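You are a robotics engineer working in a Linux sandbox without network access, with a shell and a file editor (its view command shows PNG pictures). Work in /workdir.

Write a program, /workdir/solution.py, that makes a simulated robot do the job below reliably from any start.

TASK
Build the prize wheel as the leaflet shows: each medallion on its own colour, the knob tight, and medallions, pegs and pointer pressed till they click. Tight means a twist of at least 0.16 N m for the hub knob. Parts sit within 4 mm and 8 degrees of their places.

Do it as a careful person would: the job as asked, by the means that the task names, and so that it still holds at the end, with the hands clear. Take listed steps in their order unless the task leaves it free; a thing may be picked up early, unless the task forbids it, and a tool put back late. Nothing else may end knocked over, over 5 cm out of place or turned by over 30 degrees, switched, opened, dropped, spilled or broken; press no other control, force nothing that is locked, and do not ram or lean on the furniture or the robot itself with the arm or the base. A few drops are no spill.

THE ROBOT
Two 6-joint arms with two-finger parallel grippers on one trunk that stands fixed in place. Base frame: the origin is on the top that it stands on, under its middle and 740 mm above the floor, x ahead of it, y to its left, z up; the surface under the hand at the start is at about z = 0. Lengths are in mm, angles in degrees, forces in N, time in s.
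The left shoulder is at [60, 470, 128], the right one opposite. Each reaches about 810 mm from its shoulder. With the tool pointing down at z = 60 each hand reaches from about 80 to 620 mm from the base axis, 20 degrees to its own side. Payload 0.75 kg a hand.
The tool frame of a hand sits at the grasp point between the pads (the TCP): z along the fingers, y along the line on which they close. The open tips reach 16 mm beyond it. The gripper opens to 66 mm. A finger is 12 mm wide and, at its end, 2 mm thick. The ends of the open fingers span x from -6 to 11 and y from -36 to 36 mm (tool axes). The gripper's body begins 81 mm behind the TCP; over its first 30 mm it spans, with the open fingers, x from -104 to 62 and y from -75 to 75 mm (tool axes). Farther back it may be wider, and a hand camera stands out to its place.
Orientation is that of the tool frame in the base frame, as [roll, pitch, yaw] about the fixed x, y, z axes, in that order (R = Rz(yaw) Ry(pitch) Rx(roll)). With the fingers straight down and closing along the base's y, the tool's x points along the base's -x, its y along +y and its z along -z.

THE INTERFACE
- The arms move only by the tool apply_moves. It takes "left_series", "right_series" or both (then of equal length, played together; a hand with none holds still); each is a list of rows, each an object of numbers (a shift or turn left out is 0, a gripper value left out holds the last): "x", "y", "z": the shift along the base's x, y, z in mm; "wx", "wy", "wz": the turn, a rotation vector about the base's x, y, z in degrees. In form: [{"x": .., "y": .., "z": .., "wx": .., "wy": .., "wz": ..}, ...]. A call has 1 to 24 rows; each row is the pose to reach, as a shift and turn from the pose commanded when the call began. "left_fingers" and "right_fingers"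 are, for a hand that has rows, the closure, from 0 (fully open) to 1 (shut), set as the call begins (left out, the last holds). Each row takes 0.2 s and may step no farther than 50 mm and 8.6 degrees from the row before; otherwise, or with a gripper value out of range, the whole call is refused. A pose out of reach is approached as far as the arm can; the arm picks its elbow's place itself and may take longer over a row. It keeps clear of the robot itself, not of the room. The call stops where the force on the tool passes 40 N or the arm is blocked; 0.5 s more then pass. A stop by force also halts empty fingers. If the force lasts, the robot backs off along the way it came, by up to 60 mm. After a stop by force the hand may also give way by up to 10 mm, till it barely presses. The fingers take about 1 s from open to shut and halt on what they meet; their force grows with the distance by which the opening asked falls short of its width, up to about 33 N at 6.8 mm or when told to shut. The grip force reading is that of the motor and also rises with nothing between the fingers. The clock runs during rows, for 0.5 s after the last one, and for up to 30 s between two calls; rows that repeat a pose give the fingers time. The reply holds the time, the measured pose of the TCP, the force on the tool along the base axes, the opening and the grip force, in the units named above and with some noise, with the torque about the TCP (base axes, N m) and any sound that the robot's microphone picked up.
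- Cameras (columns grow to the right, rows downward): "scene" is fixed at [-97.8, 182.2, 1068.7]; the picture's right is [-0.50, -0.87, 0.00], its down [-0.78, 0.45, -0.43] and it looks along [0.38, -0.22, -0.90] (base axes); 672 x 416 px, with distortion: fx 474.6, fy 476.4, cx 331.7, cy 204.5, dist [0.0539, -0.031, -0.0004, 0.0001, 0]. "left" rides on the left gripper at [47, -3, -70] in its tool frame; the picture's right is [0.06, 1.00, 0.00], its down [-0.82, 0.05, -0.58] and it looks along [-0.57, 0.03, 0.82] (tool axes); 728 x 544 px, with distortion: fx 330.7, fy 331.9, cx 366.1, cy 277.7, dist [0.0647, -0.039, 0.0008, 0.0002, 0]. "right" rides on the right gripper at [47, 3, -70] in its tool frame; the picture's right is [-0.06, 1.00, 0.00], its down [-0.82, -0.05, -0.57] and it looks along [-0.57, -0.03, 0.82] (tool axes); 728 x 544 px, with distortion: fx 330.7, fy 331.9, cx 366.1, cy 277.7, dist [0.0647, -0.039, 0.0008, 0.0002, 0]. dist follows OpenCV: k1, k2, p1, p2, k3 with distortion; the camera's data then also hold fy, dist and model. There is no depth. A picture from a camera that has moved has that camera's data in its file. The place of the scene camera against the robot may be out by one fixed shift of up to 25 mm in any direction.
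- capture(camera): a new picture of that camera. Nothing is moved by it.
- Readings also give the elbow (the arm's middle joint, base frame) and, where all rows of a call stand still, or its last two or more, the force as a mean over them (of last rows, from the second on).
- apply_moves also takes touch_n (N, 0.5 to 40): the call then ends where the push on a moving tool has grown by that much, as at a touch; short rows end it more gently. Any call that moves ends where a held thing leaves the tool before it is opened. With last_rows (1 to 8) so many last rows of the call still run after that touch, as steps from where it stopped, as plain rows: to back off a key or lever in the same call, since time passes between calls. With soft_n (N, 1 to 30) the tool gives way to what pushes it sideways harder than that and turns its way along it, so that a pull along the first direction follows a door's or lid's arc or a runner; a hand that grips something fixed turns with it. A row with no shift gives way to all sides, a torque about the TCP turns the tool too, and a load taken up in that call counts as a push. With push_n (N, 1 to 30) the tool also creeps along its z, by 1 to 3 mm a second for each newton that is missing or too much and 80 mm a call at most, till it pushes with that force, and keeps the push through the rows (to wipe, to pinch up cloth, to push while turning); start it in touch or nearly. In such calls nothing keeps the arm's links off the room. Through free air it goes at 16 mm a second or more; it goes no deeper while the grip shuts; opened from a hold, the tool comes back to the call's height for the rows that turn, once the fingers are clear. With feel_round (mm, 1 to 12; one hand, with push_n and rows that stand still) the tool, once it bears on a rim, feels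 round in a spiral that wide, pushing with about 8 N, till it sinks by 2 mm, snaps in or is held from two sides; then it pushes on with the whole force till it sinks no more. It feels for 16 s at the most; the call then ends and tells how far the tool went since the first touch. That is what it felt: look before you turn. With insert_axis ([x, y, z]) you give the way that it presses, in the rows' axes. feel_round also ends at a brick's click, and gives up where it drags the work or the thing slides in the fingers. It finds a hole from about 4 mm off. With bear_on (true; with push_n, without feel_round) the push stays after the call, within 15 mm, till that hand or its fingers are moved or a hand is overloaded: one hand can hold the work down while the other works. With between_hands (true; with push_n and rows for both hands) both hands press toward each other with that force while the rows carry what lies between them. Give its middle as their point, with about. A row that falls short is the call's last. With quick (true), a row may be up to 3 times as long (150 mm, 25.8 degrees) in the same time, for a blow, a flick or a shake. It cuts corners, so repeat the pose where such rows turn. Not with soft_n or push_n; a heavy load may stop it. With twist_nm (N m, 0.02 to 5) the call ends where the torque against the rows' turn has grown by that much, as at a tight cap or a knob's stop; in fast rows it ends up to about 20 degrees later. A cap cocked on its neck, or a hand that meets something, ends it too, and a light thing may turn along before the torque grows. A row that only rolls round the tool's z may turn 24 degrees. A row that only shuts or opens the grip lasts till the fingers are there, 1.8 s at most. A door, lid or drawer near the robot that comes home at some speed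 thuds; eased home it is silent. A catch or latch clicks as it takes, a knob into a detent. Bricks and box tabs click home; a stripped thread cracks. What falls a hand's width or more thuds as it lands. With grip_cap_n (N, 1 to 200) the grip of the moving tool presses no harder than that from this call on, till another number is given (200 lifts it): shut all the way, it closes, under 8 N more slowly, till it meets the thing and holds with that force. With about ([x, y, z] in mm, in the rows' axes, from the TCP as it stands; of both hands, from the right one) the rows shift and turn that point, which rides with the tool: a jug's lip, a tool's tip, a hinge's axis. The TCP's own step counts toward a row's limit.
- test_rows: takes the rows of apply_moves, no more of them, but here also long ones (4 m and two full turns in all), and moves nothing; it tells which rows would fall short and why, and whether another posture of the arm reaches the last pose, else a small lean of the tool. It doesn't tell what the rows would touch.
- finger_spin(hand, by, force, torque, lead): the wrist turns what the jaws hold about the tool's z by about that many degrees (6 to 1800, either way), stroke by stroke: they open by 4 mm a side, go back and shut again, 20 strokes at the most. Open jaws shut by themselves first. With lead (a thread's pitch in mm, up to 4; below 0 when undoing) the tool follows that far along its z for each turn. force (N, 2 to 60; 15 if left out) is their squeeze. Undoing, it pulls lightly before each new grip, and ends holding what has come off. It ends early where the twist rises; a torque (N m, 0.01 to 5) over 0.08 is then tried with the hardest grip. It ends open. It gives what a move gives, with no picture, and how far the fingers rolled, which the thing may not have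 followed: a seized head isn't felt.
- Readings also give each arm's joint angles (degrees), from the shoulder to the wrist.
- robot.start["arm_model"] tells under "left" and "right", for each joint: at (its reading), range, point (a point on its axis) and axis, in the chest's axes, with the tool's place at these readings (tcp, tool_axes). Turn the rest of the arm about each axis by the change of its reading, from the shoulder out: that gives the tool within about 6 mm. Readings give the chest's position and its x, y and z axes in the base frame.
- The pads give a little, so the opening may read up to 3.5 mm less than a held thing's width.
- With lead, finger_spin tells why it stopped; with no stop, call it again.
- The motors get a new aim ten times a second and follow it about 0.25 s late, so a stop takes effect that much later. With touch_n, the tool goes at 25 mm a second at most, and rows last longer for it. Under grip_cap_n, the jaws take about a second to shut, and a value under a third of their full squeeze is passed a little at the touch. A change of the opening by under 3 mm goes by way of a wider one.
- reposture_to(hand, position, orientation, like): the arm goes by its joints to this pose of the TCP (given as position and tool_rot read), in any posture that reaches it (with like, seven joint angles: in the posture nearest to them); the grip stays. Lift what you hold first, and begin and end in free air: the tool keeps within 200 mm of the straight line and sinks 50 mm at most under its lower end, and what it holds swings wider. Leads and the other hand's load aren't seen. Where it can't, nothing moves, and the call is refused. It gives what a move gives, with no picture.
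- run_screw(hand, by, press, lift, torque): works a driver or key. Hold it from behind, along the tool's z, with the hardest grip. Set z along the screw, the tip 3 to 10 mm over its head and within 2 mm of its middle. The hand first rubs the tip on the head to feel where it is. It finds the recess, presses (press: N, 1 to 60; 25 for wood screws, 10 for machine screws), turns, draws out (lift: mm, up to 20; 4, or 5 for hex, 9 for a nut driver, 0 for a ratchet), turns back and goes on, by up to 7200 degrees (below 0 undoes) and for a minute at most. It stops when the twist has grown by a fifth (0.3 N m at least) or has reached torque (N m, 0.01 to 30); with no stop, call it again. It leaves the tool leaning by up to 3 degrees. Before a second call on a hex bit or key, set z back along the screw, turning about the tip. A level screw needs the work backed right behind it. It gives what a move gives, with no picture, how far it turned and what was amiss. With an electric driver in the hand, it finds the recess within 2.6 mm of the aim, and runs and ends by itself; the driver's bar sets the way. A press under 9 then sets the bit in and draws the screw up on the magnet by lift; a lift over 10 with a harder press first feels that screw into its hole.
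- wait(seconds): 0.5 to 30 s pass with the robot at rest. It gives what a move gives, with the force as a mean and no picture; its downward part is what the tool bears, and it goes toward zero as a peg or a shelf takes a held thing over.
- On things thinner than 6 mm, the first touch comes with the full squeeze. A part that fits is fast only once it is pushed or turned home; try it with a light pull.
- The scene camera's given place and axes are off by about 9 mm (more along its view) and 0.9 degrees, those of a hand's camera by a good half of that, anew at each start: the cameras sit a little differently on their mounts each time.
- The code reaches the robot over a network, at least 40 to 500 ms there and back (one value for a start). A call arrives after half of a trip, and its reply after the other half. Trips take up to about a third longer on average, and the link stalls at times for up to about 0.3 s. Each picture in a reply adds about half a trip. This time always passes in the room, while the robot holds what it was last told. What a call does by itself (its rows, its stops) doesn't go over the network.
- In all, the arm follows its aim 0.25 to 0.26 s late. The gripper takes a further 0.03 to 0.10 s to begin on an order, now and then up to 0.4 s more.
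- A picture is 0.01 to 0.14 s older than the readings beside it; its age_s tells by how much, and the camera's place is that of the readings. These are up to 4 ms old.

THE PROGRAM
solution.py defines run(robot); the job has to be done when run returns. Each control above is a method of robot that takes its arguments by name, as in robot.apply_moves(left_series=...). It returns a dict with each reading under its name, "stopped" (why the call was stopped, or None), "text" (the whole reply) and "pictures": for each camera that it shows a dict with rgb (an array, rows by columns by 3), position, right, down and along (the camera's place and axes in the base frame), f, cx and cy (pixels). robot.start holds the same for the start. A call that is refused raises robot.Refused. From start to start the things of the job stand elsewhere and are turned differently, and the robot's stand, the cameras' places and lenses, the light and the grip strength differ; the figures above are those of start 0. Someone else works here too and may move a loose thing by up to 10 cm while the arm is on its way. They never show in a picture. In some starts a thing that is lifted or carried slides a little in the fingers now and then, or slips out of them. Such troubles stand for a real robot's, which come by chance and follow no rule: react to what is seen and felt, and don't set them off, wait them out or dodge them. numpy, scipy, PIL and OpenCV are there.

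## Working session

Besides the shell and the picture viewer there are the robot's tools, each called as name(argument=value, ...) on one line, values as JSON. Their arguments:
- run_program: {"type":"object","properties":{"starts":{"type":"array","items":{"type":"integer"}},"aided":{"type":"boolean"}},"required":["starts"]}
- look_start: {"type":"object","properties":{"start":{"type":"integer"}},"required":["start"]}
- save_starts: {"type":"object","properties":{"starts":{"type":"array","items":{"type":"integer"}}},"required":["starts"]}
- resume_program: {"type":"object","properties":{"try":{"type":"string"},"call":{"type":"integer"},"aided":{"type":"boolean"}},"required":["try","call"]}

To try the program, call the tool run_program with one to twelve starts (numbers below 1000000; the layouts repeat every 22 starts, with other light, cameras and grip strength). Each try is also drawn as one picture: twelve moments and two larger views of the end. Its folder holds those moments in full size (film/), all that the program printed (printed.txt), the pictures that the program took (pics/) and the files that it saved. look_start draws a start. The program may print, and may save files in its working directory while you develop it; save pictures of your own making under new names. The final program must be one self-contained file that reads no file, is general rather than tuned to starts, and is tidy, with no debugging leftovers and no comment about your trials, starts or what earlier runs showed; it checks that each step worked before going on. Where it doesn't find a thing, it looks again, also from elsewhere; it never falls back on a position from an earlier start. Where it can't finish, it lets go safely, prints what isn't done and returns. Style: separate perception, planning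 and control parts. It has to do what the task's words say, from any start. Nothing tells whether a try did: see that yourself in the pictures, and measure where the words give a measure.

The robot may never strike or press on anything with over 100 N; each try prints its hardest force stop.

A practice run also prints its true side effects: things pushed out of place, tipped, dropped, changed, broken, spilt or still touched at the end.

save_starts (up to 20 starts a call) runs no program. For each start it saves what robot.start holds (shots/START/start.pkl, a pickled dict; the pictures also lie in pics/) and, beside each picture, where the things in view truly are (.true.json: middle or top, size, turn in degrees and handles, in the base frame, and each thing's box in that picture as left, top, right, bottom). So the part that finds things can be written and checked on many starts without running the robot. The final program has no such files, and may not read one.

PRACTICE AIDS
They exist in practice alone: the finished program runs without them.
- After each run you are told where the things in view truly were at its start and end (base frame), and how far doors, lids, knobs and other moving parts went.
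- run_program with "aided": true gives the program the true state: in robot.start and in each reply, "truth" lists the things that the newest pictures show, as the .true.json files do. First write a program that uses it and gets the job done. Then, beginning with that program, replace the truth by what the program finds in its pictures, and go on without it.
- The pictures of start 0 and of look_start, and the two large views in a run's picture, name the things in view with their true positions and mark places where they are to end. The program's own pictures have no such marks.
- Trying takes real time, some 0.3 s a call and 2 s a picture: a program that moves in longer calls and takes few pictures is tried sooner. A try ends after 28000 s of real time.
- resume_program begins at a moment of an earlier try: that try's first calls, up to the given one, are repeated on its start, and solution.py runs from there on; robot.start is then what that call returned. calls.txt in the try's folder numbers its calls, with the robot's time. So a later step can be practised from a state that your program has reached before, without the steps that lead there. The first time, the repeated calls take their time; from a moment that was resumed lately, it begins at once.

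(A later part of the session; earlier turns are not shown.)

```bash
cd /workdir && cat src/e_*.py src/f_*.py
```

```text
# =============================================================================================
# Perception, third part: finding the small parts.
# =============================================================================================

def resting(kind, middle, yaw, tilt):
    """The pose of a part that stands (tilt 0), lies (90) or is upside down (180) on a spot."""
    rise = kind.radius if tilt == 90 else kind.height / 2
    return level(middle + UP * rise, yaw) @ pose(axes=rot([0, tilt, 0])) @ pose(-UP * kind.height / 2)


def match(view, kind, frame, shifts):
    """How well a picture shows a part at a pose after each shift, from 0 to 1.

    The part's colour has to fill its outline, and to end there in an edge on every side."""
    eye, middle = carry(inverse(frame), view.eye), carry(frame, UP * kind.height / 2)
    moves = (view.project(middle + shifts) - view.project(middle))[:, None]
    scores, sides = [], []
    for rows, (corners, colour) in zip(kind.outlines(eye, 2.5), kind.solids):
        if rows.shape[1]:
            pixels, normals, _ = view.across(carry(frame, rows[0]), *(rows[1:] @ frame[:3, :3].T))
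            normals *= max(view.focal[0] / length(eye) / 1.4, 1)
            core = (pixels + view.project(carry(frame, corners.mean(0)))) / 2
            inner, outer = (tone(sample(view.rgb, pixels + d * normals + moves)) for d in (-2, 1))
            inside, outside = (sample(view.likeness[colour], places + moves) / np.float32(255)
                               for places in (core, pixels + 3 * normals))
            scores.append([np.minimum(length(inner - outer) / .18, 1) * (1 - .6 * outside), inside])
            sides.append(np.maximum(unit(normals) @ spokes(8)[:, :2].T, 0) ** 4 + 1e-3)
    (edge, inside), sides = np.dstack(scores), np.vstack(sides)
    return np.prod(edge @ sides / sides.sum(0), 1) ** (1 / 8) * np.minimum(.25 + inside.mean(1), 1)


def locate(views, kind, frame, reach):
    """The best score over several pictures, and the pose for it, within `reach` on the level."""
    steps = np.arange(-reach, reach + .1, 1.25)
    shifts, scores = grid(steps, steps), []
    for view in views:
        score = match(view, kind, frame, shifts).reshape(len(steps), -1)
        scores.append((.2 * score + .8 * maximum_filter(score, 3)).ravel())
    scores = np.sum(scores, 0) / (len(views) + .2)
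    return scores.max(), shifted(frame, shifts[scores.argmax()])


def visible(view, points, space):
    """Which points a picture shows from near enough, with nothing large in the way."""
    sights = view.eye - points
    seen = view.shows(view.project(points)) & (length(sights) < 400) & (unit(sights)[:, 2] > .45)
    for way in (6, 16, 32, 60, 100):
        seen[seen] = space.distance((points + unit(sights) * way)[seen]) > 0
    return seen


def identify(views, kind, spot, reach):
    """The best score and pose for a part near a spot on the floor, however it rests there."""
    found = []
    for tilts, weight in (((0,), 1), ((90, 180), .9)):
        for tilt in tilts:
            for yaw in range(0, 360, 15 if tilt == 90 or kind is POINTER else 360):
                score, frame = locate(views, kind, resting(kind, spot, yaw, tilt), reach)
                found.append((score * weight, frame))
        best = max(found, key=lambda option: option[0])
        if not .15 < best[0] < .7 or kind in (POINTER, BEARING):
            break
    return best


def blobs(views, kind, cells, seen):
    """The cells of a 4 mm map above which a patch of a part's colour stands out, best first."""
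    points, strength = cells.reshape(-1, 3), 0
    for rise in (min(kind.radius, .6 * kind.height), .7 * kind.height):
        total = np.zeros(len(points))
        for view, shown in zip(views, seen):
            pixels = view.project(points[shown] + UP * rise)
            total[shown] += sample(view.likeness[kind.solids[0][1]], pixels)
        layer = (total / (np.sum(seen, 0) + .3) / 255).reshape(cells.shape[:2])
        for size in (.8, 1.6, 3.2):
            strength = np.maximum(strength, gaussian_filter(layer, size) - gaussian_filter(layer, 4 * size))
    peaks = (strength == maximum_filter(strength, 5)) & (strength > .2)
    return cells[peaks][np.argsort(-strength[peaks])]


@dataclass(eq=False)
class Thing:
    """Something on the table, with the score of its detection."""
    shape: object
    frame: np.ndarray
    score: float = 1.0

    @property
    def middle(self):
        return carry(self.frame, UP * self.shape.height / 2)


def detect(views, kinds, cells, space):
    """Whatever looks like one of the parts on a map of the floor."""
    seen = [visible(view, cells.reshape(-1, 3) + 9 * UP, space) for view in views]
    for kind in kinds:
        for spot in blobs(views, kind, cells, seen)[:30 if kind is PEG else 14]:
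            around = spot + lathe((kind.radius, 8), (kind.radius, kind.height))[::4]
            useful = sorted((view for view in views if visible(view, around, space).mean() > .8),
                            key=lambda view: length(view.eye - spot))[:4]
            if useful:
                score, frame = identify(useful, kind, spot, 15 if kind is KNOB else 7.5)
                if score > .33 and space.distance(carry(frame, kind.corners) + 3 * UP).min() > -3:
                    yield Thing(kind, frame, score)


def distinct(things):
    """The things, best first, without those that overlap a better one."""
    kept = []
    for thing in sorted(things, key=lambda thing: -thing.score):
        if all(length((thing.middle - other.middle)[:2]) > .9 * (thing.shape.radius + other.shape.radius)
               for other in kept):
            kept.append(thing)
    return kept


# =============================================================================================
# Perception, fourth part: what is known about the bench and about the part in the hand.
# =============================================================================================

class Setback(Exception):
    """A step did not go as planned."""


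class Space:
    """The table and the obstacles on it, given as pairs of a frame and its blocks."""

    def __init__(self, groups):
        rows = [(inverse(frame @ block.frame @ pose(UP * block.height / 2))[:3],
                 (block.half_x, block.half_y, block.height / 2), block.corner)
                for frame, blocks in groups for block in blocks]
        self.frames, self.halves, self.corners = map(np.float32, zip(*rows))

    def distance(self, points, stretch=1):
        """From each point to the nearest obstacle, negative inside, with heights stretched."""
        beyond = np.abs(self.frames[..., :3] @ np.float32(points).T + self.frames[..., 3:])
        x, y, z = (beyond - self.halves[..., None]).transpose(1, 0, 2)
        corner = self.corners[:, None]
        aside = self.joined(x + corner, y + corner) - corner
        return np.minimum(self.joined(aside, z * stretch).min(0), points[:, 2] * stretch)

    @staticmethod
    def joined(a, b):
        return np.where(np.minimum(a, b) > 0, np.sqrt(a * a + b * b), np.maximum(a, b))

    def clearance(self, tool, body, stretch=1):
        """The least distance to a body on the tool, given as rows of point and radius."""
        return np.min(self.distance(carry(tool, body[:, :3]), stretch) - body[:, 3])


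@dataclass(eq=False)
class Seat:
    """The place of a part on its holder, the base or the wheel."""
    kind: Kind
    holder: Thing
    place: np.ndarray
    entry: float  # how far above its place the part begins to fit closely
    guides: list  # shapes on the holder, with their places, that show where the seat is
    lead: float = 0.0  # how far a thinner tip stands out above the entry
    lean: float = 20.0  # the hand's best lean
    clicks: bool = False
    filled: bool = False

    @property
    def frame(self):
        return self.holder.frame @ self.place

    def expected(self):
        turn = 3 if isinstance(self.holder.shape, Wheel) else 1
        return Estimate(self.holder.frame, variances(3, 3, 1.5, .5, .5, turn)).at(self.place)

    def sighted(self, view, estimate):
        """An estimate of the seat with what a picture adds; its share is 0 if that is nothing.

        A piece of the base's outline can mislead, so a surprise there needs a guide's support."""
        holder = replace(estimate, share=0).loosened(view.pose, WOBBLE).at(inverse(self.place))
        fit = recognise(view, self.holder.shape, holder.frame, holder.covariance)
        if fit:
            found, supported = self.guided(view, holder.updated(fit))
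            surprise = length(gap(found.frame, estimate.frame)[:3])
            if supported or surprise < 3 or isinstance(self.holder.shape, Wheel):
                return found
        return self.guided(view, holder)[0]

    def guided(self, view, holder):
        """The seat's estimate from its holder's and from the guides, and whether any was seen."""
        supported = False
        for shape, place in self.guides:
            guide = holder.at(place).loosened(holder.frame @ place, .5, .5, .3, .1, .1, .1)
            if in_sight(view, shape, guide.frame) > 60:
                guide = guide.refined(view, shape, 10)
                trace("guide", shape, view, guide, holder.at(place))  # DEV
                if guide.share > .35:
                    holder, supported = guide.at(inverse(place)), True
        return holder.at(self.place), supported


class Bench:
    """The large things, the loose parts, and the seats in the leaflet's steps."""

    def __init__(self, things, shoulders):
        self.base, self.tray, self.wheel, self.wheel_tray, self.leaflet = self.large = things
        self.shoulders, self.candidates = shoulders, [self.wheel]
        self.robot = [drum((0, 0, 0), 48, 130), drum((0, 0, 0), 35, 600)]
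        for foot in shoulders * [1, 1, 0]:
            self.robot += [drum(foot, 108, 22), drum(foot, 72, 160)]
        self.unseen = [Block(np.eye(4), 900, 900, SPACER.height)]  # till the parts are found
        axle, sockets = (AXLE, AXLE_AT), [pose(top - 8 * UP) for top in WHEEL.sockets]
        self.steps = [
            [Seat(BEARING, self.base, AXLE_AT, 42, [axle], lead=10)],
            [Seat(WHEEL, self.base, shifted(AXLE_AT, 12 * UP), 30, [(BEARING, AXLE_AT), axle],
                  lead=10, lean=0)],
            [Seat(KNOB, self.wheel, pose(33 * UP), 7, [], lean=0)],
            [Seat(kind, self.wheel, pose(top - 7 * UP), 7, [], clicks=True)
             for kind, top in zip(MEDALLIONS, WHEEL.rings)],
            [Seat(PEG, self.wheel, place, 8, [(SOCKET, place)], clicks=True) for place in sockets],
            [Seat(SPACER, self.base, POST_AT, 68, [(POST, POST_AT)], lead=1)],
            [Seat(POINTER, self.base, POST_AT @ level(58 * UP, 180), 10, [(SPACER, POST_AT)],
                  lead=1, lean=10, clicks=True)]]
        self.seats = sum(self.steps, [])

    @property
    def mounted(self):
        return self.steps[1][0].filled

    @property
    def handles(self):
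        """The fitted medallions, by which the wheel can be turned."""
        return [seat for seat in self.seats if seat.filled and seat.kind in MEDALLIONS]

    @property
    def parts(self):
        """Of each kind, the likeliest candidates: as many as are still to be fitted."""
        wanted = [seat.kind for seat in self.seats if not seat.filled]
        ranked = sorted(self.candidates, key=lambda part: -part.score)
        return [part for kind in dict.fromkeys(wanted)
                for part in [part for part in ranked if part.shape is kind][:wanted.count(kind)]]

    @property
    def scatter(self):
        """The area about the parts tray and the base, in which the parts are looked for first."""
        return Area(self.tray.frame[:3, 3] + [-10, 80, 0], 290, 390)

    def space(self, without=()):
        things = [thing for thing in dict.fromkeys(self.large + self.parts) if thing not in without]
        return Space([(np.eye(4), self.robot + self.unseen)]
                     + [(thing.frame, thing.shape.blocks) for thing in things]
                     + [(seat.frame, seat.kind.blocks) for seat in self.seats
                        if seat.filled and seat.kind is not WHEEL])

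    def floor(self, points):
        """The points moved up or down to the surface on which a part would rest there."""
        heights = np.zeros(len(points))
        for plate in (self.tray, self.wheel_tray, self.base):
            local = np.abs(carry(inverse(plate.frame), points))
            heights[np.all(local[:, :2] < plate.shape.size[:2], 1)] = plate.shape.floor
        if self.mounted:
            hub = self.wheel.frame[:3, 3]
            heights[length((points - hub)[:, :2]) < WHEEL.RADIUS] = hub[2] + 8
        return np.c_[points[:, :2], heights]

    def move(self, thing, frame):
        """Notes where a large thing lies; the base and the wheel on it move together."""
        frame = level([*frame[:2, 3], thing.frame[2, 3]], heading(frame[:, 0]))
        if self.mounted and thing is self.base:
            self.wheel.frame = frame @ inverse(thing.frame) @ self.wheel.frame
        if self.mounted and thing is self.wheel:
            self.base.frame = shifted(self.base.frame, gap(frame, thing.frame)[:3])
        thing.frame = frame

    def review(self, view, held=None):
        """Follows the large things in the scene camera's picture. Tells if one was moved."""
        moved = False
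        for thing in self.large:
            near, far = (recognise(view, thing.shape, thing.frame, variances(way, way, 1, .1, .1, turn))
                         for way, turn in ((2, 1), (50, 90 if thing is self.wheel else 15)))
            fit = far if far and (not near or far.matched > 1.2 * near.matched) else near
            if fit and thing is not held:
                change = gap(fit.frame, thing.frame)
                if length(change[:2]) + abs(change[5]) > 7:
                    moved = True
                    self.move(thing, fit.frame)
        return moved

    def fill(self, seat, part):
        seat.filled = True
        self.candidates.remove(part)
        self.reshape_wheel()

    def empty(self, seat):
        seat.filled = False
        self.candidates.append(Thing(seat.kind, seat.frame))
        self.reshape_wheel()

    def reshape_wheel(self):
        fitted = [(carry(seat.place, UP * seat.kind.height), seat.kind.radius + 1)
                  for seat in self.seats if seat.filled and seat.holder is self.wheel]
        self.wheel.shape = Wheel(fitted) if fitted else WHEEL

    def take_stock(self, views, area):
        """Puts what the pictures show in an area in place of the candidates there."""
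        wanted, self.unseen = {seat.kind for seat in self.seats if not seat.filled}, []
        space = self.space([part for part in self.candidates if part is not self.wheel])
        cells = area.cells(4)
        cells = self.floor(cells.reshape(-1, 3)).reshape(cells.shape)
        found = list(detect(views, [kind for kind in KINDS if kind in wanted], cells, space))
        for part in self.candidates:
            shown = sum(visible(view, part.middle[None], space)[0] for view in views)
            if part is self.wheel or shown < 2 or not area.holds(part.middle):
                found.append(part)
        self.candidates = distinct(found)


@dataclass
class Area:
    """A rectangle of the table."""
    middle: np.ndarray
    half_x: float
    half_y: float

    def cells(self, pitch):
        xs, ys = (np.arange(-half, half + 1, pitch) for half in (self.half_x, self.half_y))
        return (grid(xs, ys) + [*self.middle[:2], 0]).reshape(len(xs), len(ys), 3)

    def holds(self, point):
        return np.all(np.abs(point - self.middle)[:2] + 10 < (self.half_x, self.half_y))


def examined(view, part, floor):
    """A close look at a part that rests on a spot of the floor: its estimate, or None."""
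    if part.shape is WHEEL:
        guess = Estimate(part.frame, variances(4, 4, 2, .7, .7, 4))
        fit = recognise(view, WHEEL, guess.frame, guess.covariance)
        return fit and guess.updated(fit)
    score, frame = identify([view], part.shape, floor, 10)
    tilt = 1 if abs(frame[2, 2]) > .9 else 7
    guess = Estimate(frame, np.eye(6) / 100).loosened(
        pose(carry(frame, UP * part.shape.height / 2)), 1.5, 1.5, 1.2, tilt, tilt, 7)
    estimate = guess.refined(view, part.shape, 10)
    trace("examined", part, view, score, estimate)  # DEV
    return estimate if score > .35 and score + estimate.share > .85 else None


class Hold:
    """How a part sits in the fingers: its pose in the tool frame."""

    SEATED = (.8, .3, .8, .7, 3, 2)
    SLIPPED = (4, .3, 4, 1, 12, 6)

    def __init__(self, part, grasp, frame):
        self.part, self.grasp, self.arm = part, grasp, grasp.arm
        axis, pinched = frame[:3, 2], carry(frame, UP * part.shape.pinch)
        clamped = turned(frame, swing(axis, axis * [1, 0, 1]), pinched)
        self.guess = self.frame = shifted(clamped, pinched * [0, -1, 0])

    @property
    def firm(self):
        return self.arm.holds(self.part.shape)

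    @property
    def load(self):
        corners = carry(self.frame, self.part.shape.corners[::3])
        return np.c_[corners, np.zeros(len(corners))]

    def bringing(self, tool, target):
        """The pose near `tool` in which the hand has the part at a target."""
        return brought(tool, tool @ self.frame, target, self.part.shape)

    def sight(self, view):
        """Measures the part in a picture, then hides it there."""
        tool, kind = self.arm.tool, self.part.shape
        guess = Estimate(tool @ self.guess, np.eye(6) / 100)
        seated, slipped = (guess.loosened(tool @ pose(GRIP), doubt).refined(view, kind, count)
                           for doubt, count in ((self.SEATED, 4), (self.SLIPPED, 16)))
        trace("hold", self, view, seated, slipped)  # DEV
        self.frame = inverse(tool) @ seated.frame
        if slipped.share > seated.share + .1:
            self.guess = self.frame = inverse(tool) @ slipped.frame
        eye = carry(inverse(tool @ self.frame), view.eye)
        for corners, _ in kind.solids:
            outline = silhouette(corners, eye, unit(corners.mean(0) - eye), 40)[0]
            view.hide(carry(tool @ self.frame, outline), 2)
```

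```bash
cd /workdir && cat src/g_*.py
```

```text
# =============================================================================================
# Planning, first part: paths and viewpoints.
# =============================================================================================

FINGER_BALLS = 144  # the first rows of `hand_body`


@lru_cache
def hand_body(opening):
    """Balls that stand for the fingers, the gripper with its cameras, and the wrist."""
    balls = []
    for back in (0, 4, 9, 15, 22, 30, 40, 52, 68):
        half, inner = 5 + .366 * min(back, 60), opening / 2 + .1 * back
        outer = opening / 2 + 2 + .455 * min(back, 60)
        section = [(x * half, inner) for x in (-1, -.5, 0, .5, 1)]
        section += [(x * (5 + .2 * back), outer) for x in (-1, 0, 1)]
        balls += [(PAD + x, y * side, TIP - back, back / 20) for x, y in section for side in (1, -1)]
    balls += [(*p, 7) for p in grid((-35, -10, 15), np.linspace(-72, 72, 7), -84)]
    balls += [(*p, 7) for p in grid((38, 59), np.linspace(-72, 72, 7), -84)]
    balls += [(*p, 7) for p in grid((-101, -70), (-25, 0, 25), -84)]
    balls += [(*p, 7) for p in grid((-101, 59), (-40, 0, 40), -125)]
    return np.array(balls + [(47, 0, -72, 14), (0, 0, -150, 45), (0, 0, -200, 50)])


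def line(start, goal, stride, turn=5.0):
    """Evenly spaced poses on the straight way from one pose to another."""
    way = gap(goal, start)
    count = int(np.ceil(max(length(way[:3]) / stride, length(way[3:]) / turn, 1)))
    return [pose(start[:3, 3] + way[:3] * share, rot(way[3:] * share) @ start[:3, :3])
            for share in np.arange(1, count + 1) / count]


def joint_line(linkage, start, goal, stride=42.0, turn=7.0):
    speeds = np.array([linkage.jacobian(joints) @ (goal - start)
                       for joints in np.linspace(start, goal, 3)])
    count = max(length(speeds[:, :3]).max() / stride, length(speeds[:, 3:]).max() / turn,
                np.abs(goal - start).max() / (1.7 * turn), 1)
    return list(np.linspace(start, goal, int(np.ceil(count)) + 1)[1:])


def raised(linkage, joints, height):
    """The joints with the tool at least so high, drawn back where the arm is too short."""
    tool = linkage.tool(joints)
    rise = max(height - tool[2, 3], 0)
    upright = linkage.solve(shifted(tool, UP * rise), 4)
    if upright is not None and np.abs(upright - joints).max() < 45:
        return upright
    return joints - np.array([0, 1, .3, 0, 0, 0]) * rise / 11


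def route(linkage, start, goal, space, body):
    """A path of joint angles that passes over the obstacles, no higher than it must."""
    def through(stops, *pace):
        return [joints for a, b in zip(stops, stops[1:]) if np.abs(a - b).max() > 1e-3
                for joints in joint_line(linkage, a, b, *pace)] or [goal]

    def spare(joints):
        tool = linkage.tool(joints)
        wanted = min(22, *(room - 2 + .2 * length(tool[:3, 3] - end) for end, room in ends))
        return space.clearance(tool, body) - wanted

    ends = [(tool[:3, 3], space.clearance(tool, body)) for tool in map(linkage.tool, (start, goal))]
    options = []
    for height in (0, 80, 110, 150, 200, 260):
        stops = [start, raised(linkage, start, height), raised(linkage, goal, height), goal]
        folded = np.r_[(start[0] + goal[0]) / 2, REST[1:5], (start[5] + goal[5]) / 2]
        for stops in [stops] + [stops[:2] + [folded] + stops[2:]] * (height > 150):
            options.append((min(map(spare, through(stops, 18))), through(stops)))
            if options[-1][0] >= 0:
                return options[-1][1]
    return max(options, key=lambda option: option[0])[1]


def shortfall(value, wanted, scale):
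    return (max(wanted - value, 0) / scale) ** 2


def leeway(linkage, tool):
    """How far a commanded pose is from those that the robot refuses as too near its own foot."""
    balls = np.array([(x, y * side, z, radius) for side in (1, -1) for x, y, z, radius in (
        (3, 20, 5, 16), (0, 23, -49, 36), (0, 45, -114, 48), (50, 0, -80, 18), (-80, 0, -105, 30))])
    centres = carry(tool, balls[:, :3]) - linkage.shoulder
    aside, up = length(centres[:, :2]), centres[:, 2]
    return np.min(np.minimum(np.hypot(aside - 50, up + 71) - 64, np.hypot(aside, up) - 50) - balls[:, 3])


def strain(rig, tool):
    """How awkward a pose is: forearm rolled, hand spun far, wrist or elbow nearly straight, or
    the hand close to the arm's foot."""
    linkage = rig.linkage
    joints = linkage.solve(tool, 6)
    if joints is None or joints[4] < 12:
        return np.inf
    cost = ((joints[3] / 120) ** 2 + (joints[5] / 350) ** 2 + shortfall(joints[4], 30, 20)
            + shortfall(joints[2], 45, 30))
    if length((tool[:3, 3] - linkage.shoulder)[:2]) < 260:
        cost += shortfall(leeway(linkage, linkage.tool(rig.order(joints))), 10, 5)
    return cost


def lifted(linkage, tool, height):
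    """A pose so much higher, and drawn away from the arm's foot if that is near."""
    outward = (tool[:3, 3] - linkage.shoulder) * [1, 1, 0]
    return shifted(tool, UP * height + unit(outward) * np.clip(165 - length(outward), 0, abs(height) / 2))


def vantages(rig, targets, space, distances, count, seed):
    """Random postures, well clear of everything, from which the camera sees some target."""
    chance, body, found = np.random.default_rng(seed), hand_body(WIDE_OPEN), []
    sight = rig.mount[:3, :3] @ unit(np.array([0, -.38, 1]))
    for target in chance.choice(targets, 8 * count):
        yaw = heading(target - rig.linkage.shoulder)
        axes = (hand_axes(yaw, chance.uniform(-22, 28)) @ rot([chance.normal(0, 8), 0, 0])
                @ rot([0, 0, chance.normal(0, 45)]))
        reach = rig.mount[:3, 3] + sight * chance.uniform(*distances)
        tool = pose(target - axes @ reach, axes)
        wrist = carry(tool, [0, 0, -rig.linkage.hand]) - rig.linkage.shoulder
        if length(wrist[:2]) > 160 and strain(rig, tool) < .35 and space.clearance(tool, body) > 45:
            found.append(rig.linkage.solve(tool))
        if len(found) == count:
            break
    return found


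def in_picture(camera, points):
    """Which points a hand camera at this pose has in view, past its open fingers."""
    x, y, depth = carry(inverse(camera), points).T
    x, y = np.abs(x) / np.maximum(depth, 1), y / np.maximum(depth, 1)
    return (y > -.68) & (y < .45) & np.where(y < -.3, x < .9, x < .3 + .25 * y)


def cover(rig, cells, space, seed):
    """Few postures whose pictures show each cell of the table twice, from near and apart."""
    postures = vantages(rig, cells, space, (200, 290), 250, seed)
    cameras = [rig.linkage.tool(joints) @ rig.mount for joints in postures]
    sights = np.array([camera[:3, 3] - cells for camera in cameras]).reshape(-1, len(cells), 3)
    useful = (length(sights) < 350) & (unit(sights)[..., 2] > .55)
    useful &= np.array([in_picture(camera, cells) for camera in cameras], bool).reshape(useful.shape)
    needed, chosen = np.full(len(cells), 2), []
    while postures and np.max(useful @ needed) > len(cells) / 60:
        best = np.argmax(useful @ needed)
        chosen.append(postures[best])
        needed = np.maximum(needed - useful[best], 0)
        useful &= ~(useful[best] & (np.sum(unit(sights) * unit(sights[best]), -1) > .96))
    return chosen


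def tour(start, postures):
    """The postures in an order that keeps the ways short."""
    left = list(postures)
    while left:
        start = left.pop(int(np.argmin([length(joints - start) for joints in left])))
        yield start


# =============================================================================================
# Planning, second part: grasps, and the way of a part to its seat.
# =============================================================================================

HOVER = 45  # how far above a grasp the hand first looks at the part
STANDOFF = 7  # how far above a seat's entry a part is lined up
STROKE = 300  # degrees that the hand turns the knob at a time
FORK = 42  # the opening with which the fingers pass over a medallion


@dataclass
class Grasp:
    """A pose of a hand at a part. Grasps with the same key hold the part alike."""
    cost: float
    arm: object
    key: tuple
    tool: np.ndarray
    opening: float


def brought(tool, frame, target, kind):
    """Where a tool goes when its part goes from a frame to a target; round parts aren't spun."""
    if kind is POINTER:
        return target @ inverse(frame) @ tool
    tilted = turned(tool, swing(frame[:3, 2], target[:3, 2]), frame[:3, 3])
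    return shifted(tilted, target[:3, 3] - frame[:3, 3])


def lookout(tool, seat):
    """The pose from which the camera sees a seat past the part that `tool` would set in it."""
    above = shifted(tool, UP * (seat.entry + seat.lead + STANDOFF))
    return above @ pose((seat.kind.radius + 12) * np.array([-.5, 0, -1.3]))


def lowest(tool, opening):
    return carry(tool, hand_body(round(opening))[:16, :3])[:, 2].min()


def crowding(tool, kind, space):
    """The cost of the neighbours' nearness to a hand at a part, and the opening that suits."""
    options, room = [], space.clearance(tool, hand_body(round(2 * kind.radius)), 4)
    for spare in (7, 13, 22):
        opening = round(min(2 * kind.radius + spare, WIDE_OPEN))
        room = min(room, space.clearance(tool, hand_body(opening)[:FINGER_BALLS], 4))
        options.append((shortfall(spare, 22, 25) + shortfall(room, 6, 4), opening))
    return min(options)


class Stop:
    """A pose in which a part rests or is seated, with the best grasp of each key there."""

    ATTITUDES = [(pitch, spin, hand_axes(spin, pitch))
                 for pitch in range(-180, 180, 10) for spin in range(0, 360, 15)]

    def __init__(self, planner, frame, seat=None):
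        self.frame, self.seat, self.grasps = frame, seat, {}
        self.onward = 0 if seat else np.inf
        kind = planner.kind
        for cost, arm, key, tool in sorted(self.reachable(planner), key=lambda option: option[0]):
            limit = self.grasps[key].cost if key in self.grasps else 6
            if cost < limit:
                above = lookout(tool, seat) if seat else lifted(arm.linkage, tool, HOVER)
                crowded, opening = crowding(tool, kind, planner.space)
                cost += crowded + strain(arm.rig, above) / 2
                if cost < limit:
                    self.grasps[key] = Grasp(cost, arm, key, tool, opening)

    def reachable(self, planner):
        kind, seat = planner.kind, self.seat
        floor = carry(self.frame, kind.corners)[:, 2].min()
        for pitch, spin, axes in self.ATTITUDES:
            _, roll, steepness = -self.frame[2, :3] @ axes
            if steepness < .6 or abs(roll) > .52 or seat and kind is KNOB and pitch:
                continue
            tool = self.frame @ pose(UP * kind.pinch, axes) @ pose(-GRIP)
            tool = shifted(tool, UP * max(floor + 1.5 - lowest(tool, 2 * kind.radius + 7), 0))
            cost = 3 * roll ** 2 + (((pitch - seat.lean) / 45) ** 2 if seat else 1.5 * (1 - steepness))
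            if kind is POINTER:
                cost += (wrap(spin - 180) / 400) ** 2
            for arm in planner.arms:
                total = cost + strain(arm.rig, tool) / 2 + planner.whim(arm, pitch, spin)
                if total < np.inf and seat and kind is KNOB:
                    total += shortfall(-arm.linkage.solve(tool)[5], 140, 60)
                yield total, arm, (arm.side, pitch, spin * (kind is POINTER)), tool


@dataclass
class Leg:
    """One carry of a part: how it is taken, and how and where it is set down."""
    cost: float
    take: Grasp = None
    give: Grasp = None
    stop: Stop = None


class Planner:
    """Finds a part's way to a seat. Where no one grasp suits both ends, the part is set down
    between, to be grasped anew or by the other hand. After setbacks it tries other grasps."""

    def __init__(self, bench, arms, part, seats, hold, setbacks):
        self.bench, self.arms, self.part, self.seats = bench, arms, part, seats
        self.kind, self.space = part.shape, bench.space([part])
        self.whims = np.random.default_rng(setbacks).uniform(0, .25 * min(setbacks, 6), (2, 60))
        self.start = {hold.grasp.key: hold.grasp} if hold else Stop(self, part.frame).grasps
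        self.detour = (3.5 if self.kind is PEG else 1.3) - (.7 * setbacks if hold else 0)

    def whim(self, arm, pitch, spin):
        return self.whims[self.arms.index(arm), [pitch // 10 + 18, spin // 15 + 36]].sum()

    @staticmethod
    def cheapest(grasps, stops):
        legs = (Leg(take.cost + stop.grasps[key].cost + stop.onward, take, stop.grasps[key], stop)
                for stop in stops for key, take in grasps.items() if key in stop.grasps)
        return min(legs, key=lambda leg: leg.cost, default=Leg(np.inf))

    def goals(self):
        """The seats as stops, each with the turn of the wheel that it needs first."""
        wheel = self.bench.wheel
        present = wheel.frame
        goals = {Stop(self, seat.frame, seat): 0 for seat in self.seats}
        if self.bench.handles and self.seats[0].holder is wheel:
            for shoulder in self.bench.shoulders:
                facing = heading(carry(inverse(present), shoulder))
                turn, seat = min(((wrap(facing - heading(seat.place[:, 3])), seat) for seat in self.seats),
                                 key=lambda option: abs(option[0]))
                wheel.frame = present @ level((0, 0, 0), turn)
                self.space = self.bench.space([self.part])
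                stop = Stop(self, seat.frame, seat)
                goals[stop], stop.onward = turn, .4
        wheel.frame = present
        self.space = self.bench.space([self.part])
        return goals

    def spots(self):
        """Free and level spots: one handy for each arm, and two for both."""
        spots = self.bench.floor(grid(range(110, 500, 15), range(-450, 260, 15)))
        spots = spots[(spots[:, 2] < 5) | (spots[:, 2] < 25) & (self.kind is not PEG)]
        room = np.zeros(len(spots))
        for radius in range(0, 65, 5):
            free = room == radius
            ring = (spots[free, None] + spokes(16) * radius + 4 * UP).reshape(-1, 3)
            even = np.abs(self.space.distance(ring) - 4) < 1 + 99 * (radius > self.kind.radius + 12)
            room[free] += 5 * even.reshape(-1, 16).all(1)
        cramped = np.maximum(self.kind.radius + 40 - room, 0) ** 2 / 2
        reaches = length((spots[:, None] - self.bench.shoulders)[..., :2]).T
        aims = [*np.abs(reaches - 430), *(np.max(reaches.T + bias, 1) for bias in ((40, 0), (0, 40)))]
        return spots[sorted({np.argmin(aim + cramped) for aim in aims})]

    def stages(self):
        if self.kind is WHEEL:  # there is room for it only where it was taken
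            return [Stop(self, self.part.frame)]
        poses = [(yaw, 0) for yaw in range(0, 360, 45 if self.kind is POINTER else 360)]
        if self.part.frame[2, 2] < .7:
            poses += [(yaw, 90) for yaw in range(0, 360, 30)]
        return [Stop(self, resting(self.kind, spot, *attitude))
                for spot in self.spots() for attitude in poses]

    def next_leg(self):
        """The first carry of the cheapest way, and the turn of the wheel that it needs first."""
        goals = self.goals()
        leg = self.cheapest(self.start, goals)
        if leg.cost > self.detour + .2:
            stages = self.stages()
            for stage in stages * 3:
                stage.onward = max(self.detour, .1) + self.cheapest(stage.grasps, [*goals, *stages]).cost
            leg = self.cheapest(self.start, stages if self.detour < 0 else [*goals, *stages])
        if leg.cost == np.inf:
            raise Setback(f"no hand can take the {self.kind.name} to its seat")
        return leg, goals.get(leg.stop, 0)


def easiest(options, purpose):
    """The rest of the option that begins with the least cost."""
    cost, *rest = min(options, key=lambda option: option[0], default=[np.inf])
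    if cost == np.inf:
        raise Setback(f"no hand can {purpose}")
    return rest


def wrench(arms, seat):
    """An arm, and the pose in which it holds the fitted knob with a whole stroke before it."""
    options = []
    for arm in arms:
        yaw = heading(seat.frame[:3, 3] - arm.linkage.shoulder) + STROKE / 2
        tool = pose(carry(seat.frame, UP * (KNOB.pinch + 1)), hand_axes(yaw)) @ pose(-GRIP)
        options.append((strain(arm.rig, shifted(tool, 25 * UP)), arm, tool))
    return easiest(options, "turn the knob")


def thumb(space, arms, seat):
    """An arm, and the pose in which its shut fingers rest on the middle of a fitted part."""
    options, top = [], carry(seat.frame, UP * seat.kind.height)
    for arm, lean in itertools.product(arms, range(0, 50, 10)):
        axes = hand_axes(heading(top - arm.linkage.shoulder), lean)
        tool = pose(top, axes) @ pose([-PAD - min(lean, 4), 0, -TIP])
        room = space.clearance(shifted(tool, 6 * UP), hand_body(0))
        cost = strain(arm.rig, shifted(tool, UP * HOVER)) + (lean / 45) ** 2 + shortfall(room, 5, 2)
        options.append((cost, arm, tool))
    return easiest(options, f"press on the {seat.kind.name}")


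def fork(bench, arms, turn):
    """An arm, a medallion's seat, and the pose in the wheel's frame in which the open fingers
    straddle that medallion and can lead it through a turn."""
    options = []
    for arm, seat, spin, lean in itertools.product(arms, bench.handles, (0, 180), (0, 20)):
        axes = hand_axes(heading(seat.place[:, 3]) + spin, lean)
        place = seat.place @ pose(18 * UP, axes) @ pose(-GRIP)
        tools = [bench.wheel.frame @ level(UP * rise, angle) @ place
                 for rise in (0, HOVER) for angle in np.linspace(0, turn + 8 * np.sign(turn), 9)]
        cost = max(strain(arm.rig, tool) for tool in tools)
        if cost < 3 and np.ptp([arm.linkage.solve(tool)[5] for tool in tools]) < 250:
            options.append((cost + .3 * (spin == 0), arm, seat, place))
    return easiest(options, "turn the wheel")
```

```bash
cd /workdir && cat src/h_*.py
```

```text
# =============================================================================================
# Control, first part: moving one arm.
# =============================================================================================

class Arm:
    """One arm, moved in true (calibrated) coordinates, with its sag and friction allowed for."""

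    STIFFNESS = 2900  # of the shoulder, in N mm for each degree
    SHOULDER, SPIN = np.eye(6)[[1, 5]]

    def __init__(self, robot, side):
        self.robot, self.side = robot, side
        self.linkage = Linkage(robot.start["arm_model"][side], robot.start["chest position"])
        self.rest = REST + [np.sign(self.linkage.shoulder[1]) * 15, 0, 0, 0, 0, 0]
        self.clicks = self.shakes = 0
        self.take(robot.start)
        camera = View(robot.start["pictures"][side]).pose
        self.rig = HandRig(self.linkage, inverse(self.linkage.tool(self.readings)) @ camera)
        self.command = self.balance

    def take(self, reply):
        axes = Rotation.from_euler("xyz", reply[self.side + "_tool_rot"], degrees=True).as_matrix()
        angles = np.array(reply[self.side + "_joint angles"])[Linkage.MOVING] * self.linkage.signs
        self.readings = self.linkage.sharpen(angles, pose(reply[self.side + "_position"], axes))
        self.opening, self.torque = reply[self.side + "_opening"], reply[self.side + "_torque"][2]
        for line in reply["text"].splitlines():
            if line.startswith("heard"):  # a part snaps home, and pops as it comes loose again
                self.clicks += line.count("snap") - line.count("pop")

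    @property
    def joints(self):
        return self.readings + self.rig.error(self.readings)

    @property
    def balance(self):
        """The command under which the arm would stay as it is and push on nothing."""
        return self.rig.order(self.joints)

    @property
    def tool(self):
        return self.linkage.tool(self.joints)

    @property
    def tip(self):
        return carry(self.tool, GRIP)

    @property
    def parked(self):
        return np.abs(self.joints - self.rest).max() < 10

    @property
    def reach(self):
        return length((self.tip - self.linkage.shoulder)[:2])

    def holds(self, kind):
        return -4.5 < self.opening - 2 * kind.radius < .6

    def friction(self, joints):
        """The degrees by which each joint trails; the shoulder's grow with its load."""
        reach = length((self.linkage.tool(joints)[:3, 3] - self.linkage.shoulder)[:2])
        return np.array([.22, max(reach, 280) / 680, .48, .19, .15, .4])

    def posture(self, tool):
        joints = self.linkage.solve(tool)
        if joints is None:
            raise Setback(f"the {self.side} arm does not reach")
        return joints

    def play(self, orders, opening=None, **options):
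        """One call of the robot, through commanded joint angles. Returns why it stopped, if so."""
        origin, rows = self.linkage.tool(self.command), [np.zeros(6)]
        for order in orders:
            row = gap(self.linkage.tool(order), origin)
            if length(row[3:] - rows[-1][3:]) > 180:
                row[3:] -= 360 * unit(row[3:])
            rows.append(row)
        options[self.side + "_series"] = [dict(zip(("x", "y", "z", "wx", "wy", "wz"), row.tolist()))
                                          for row in rows[1:]]
        if opening is not None:
            options[self.side + "_fingers"] = float(np.clip(1 - opening / WIDE_OPEN, 0, 1))
        reply = self.robot.apply_moves(**options)
        self.take(reply)
        self.command = self.balance if reply["stopped"] else orders[-1]
        trace("play", self)  # DEV
        if reply["stopped"] and not ("twist_nm" in options and "torque" in reply["stopped"]):
            raise Setback(reply["stopped"])
        return reply["stopped"]

    def follow(self, path, **options):
        """Runs through true joint angles, each led by its friction. Tells if it got to the end."""
        orders, lead, last, self.shakes = [self.command], np.zeros(6), self.joints, 0
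        for joints in path:
            lead, last = np.clip(lead + (joints - last) / .04, -1, 1), joints
            order = self.rig.order(joints) + self.friction(joints) * lead
            orders += joint_line(self.linkage, orders[-1], order, 48, 8.2)
        for first in range(1, len(orders), 24):
            if self.play(orders[first:first + 24], **options):
                return False
            lag = gap(self.linkage.tool(self.command), self.linkage.tool(self.balance))
            if length(lag[:3]) > 35:
                self.command = self.balance
                raise Setback(f"the {self.side} arm was held up")
        trace("follow", self, last)  # DEV
        return True

    def shake(self, order):
        """Commands joint angles with a fading tremor, which frees the joints from their friction."""
        tremor = np.outer([-2.2, 2, -1.8, 1.55, -1.3, 1.1, 0], self.friction(order) * [1, 1, -1, 1, -1, 1])
        self.play(joint_line(self.linkage, self.command, order, 12, 3) + list(order + tremor))

    def settle(self, goal, tolerance=np.inf, point=GRIP):
        """Brings a point of the tool to rest within a tolerance of where it is in a nearby pose."""
        joints, mended = self.posture(goal), np.zeros(6)
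        for attempt in range(8):
            self.shake(self.rig.order(joints))
            miss = length((carry(self.tool, point) - carry(goal, point)) * [1, 1, .3])
            trace("settle", carry(self.tool, point) - carry(goal, point))  # DEV
            if attempt > 2 and miss > 3.5:
                self.command = self.command - mended
                raise Setback(f"the {self.side} hand does not get to its place")
            self.shakes += 1
            mending = (self.joints - joints) / min(self.shakes + .6, 5)
            self.command, mended = self.command + mending, mended + mending
            if miss < tolerance * (1 + attempt / 6):
                break

    def travel(self, goal, space, load=np.zeros((0, 4)), **options):
        body = np.vstack([hand_body(round(options.get("opening", self.opening))), load])
        self.follow(route(self.linkage, self.joints, goal, space, body), **options)

    def glide(self, goal, stride=15.0, **options):
        """Moves the tool straight to a pose."""
        self.follow([self.posture(tool) for tool in line(self.tool, goal, stride)], **options)

    def rise(self, height, **options):
        """Moves the tool straight up, as far as the arm reaches."""
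        path = map(self.linkage.solve, line(self.tool, lifted(self.linkage, self.tool, height), 12))
        self.follow([joints for joints in path if joints is not None], **options)

    def over(self, goal, height):
        """The pose, so high over a goal, from which `sink` leads to it."""
        reach = length((carry(goal, GRIP) - self.linkage.shoulder)[:2])
        return self.linkage.tool(self.posture(goal) - self.SHOULDER * np.degrees(height / reach))

    def sink(self, depth, force, free=0.0):
        """Moves the hand down (or up) till it has gone so far, pushes so hard, or something clicks.

        Only the shoulder moves, so friction holds the other joints true. The first `free` mm are
        known to be clear. Returns the way that is left."""
        reach, friction = self.reach, self.friction(self.joints)[1]
        way, aim, clicks = np.sign(depth), self.tip[2] - depth, self.clicks
        for _ in range(16):
            left = way * (self.tip[2] - aim)
            push = way * (self.command - self.balance)[1] - friction
            spare = .2 + force * reach / self.STIFFNESS - max(push, 0)
            trace("sink", left, push * self.STIFFNESS / reach)  # DEV
            if left < .8 or spare < .1 or self.clicks > clicks:
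                break
            stride = min(np.degrees(left / reach), np.degrees(free / reach) + min(spare, .6))
            turn, free = way * (max(-push, 0) + max(stride, .15)) * self.SHOULDER, 0
            self.play([self.command + turn * share for share in (.33, .66, 1, 1)])
        return left

    def grip(self):
        self.play([self.command], opening=0)
        self.play([self.command] * 2)

    def relax(self):
        """Ceases to push."""
        self.play(joint_line(self.linkage, self.command, self.balance, 12, 3))

    def release(self, opening):
        self.relax()
        self.play([self.command] * 4, opening=opening)

    def spin(self, angle):
        """Turns the hand clockwise about its own axis."""
        turns = np.linspace(0, angle, int(abs(angle) / 20) + 2)[1:, None]
        self.play(list(self.command + turns * self.SPIN))

    def look(self):
        view = View(self.robot.capture(camera=self.side)["pictures"][self.side])
        view.rig, view.joints = self.rig, self.readings
        view.pose = self.rig.camera(self.readings)
        trace("look", self, view)  # DEV
        return view

    def mask(self, view):
        for outline in Fingers(self.opening).sides:
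            view.hide(carry(self.tool, outline), 3)
        return view
```

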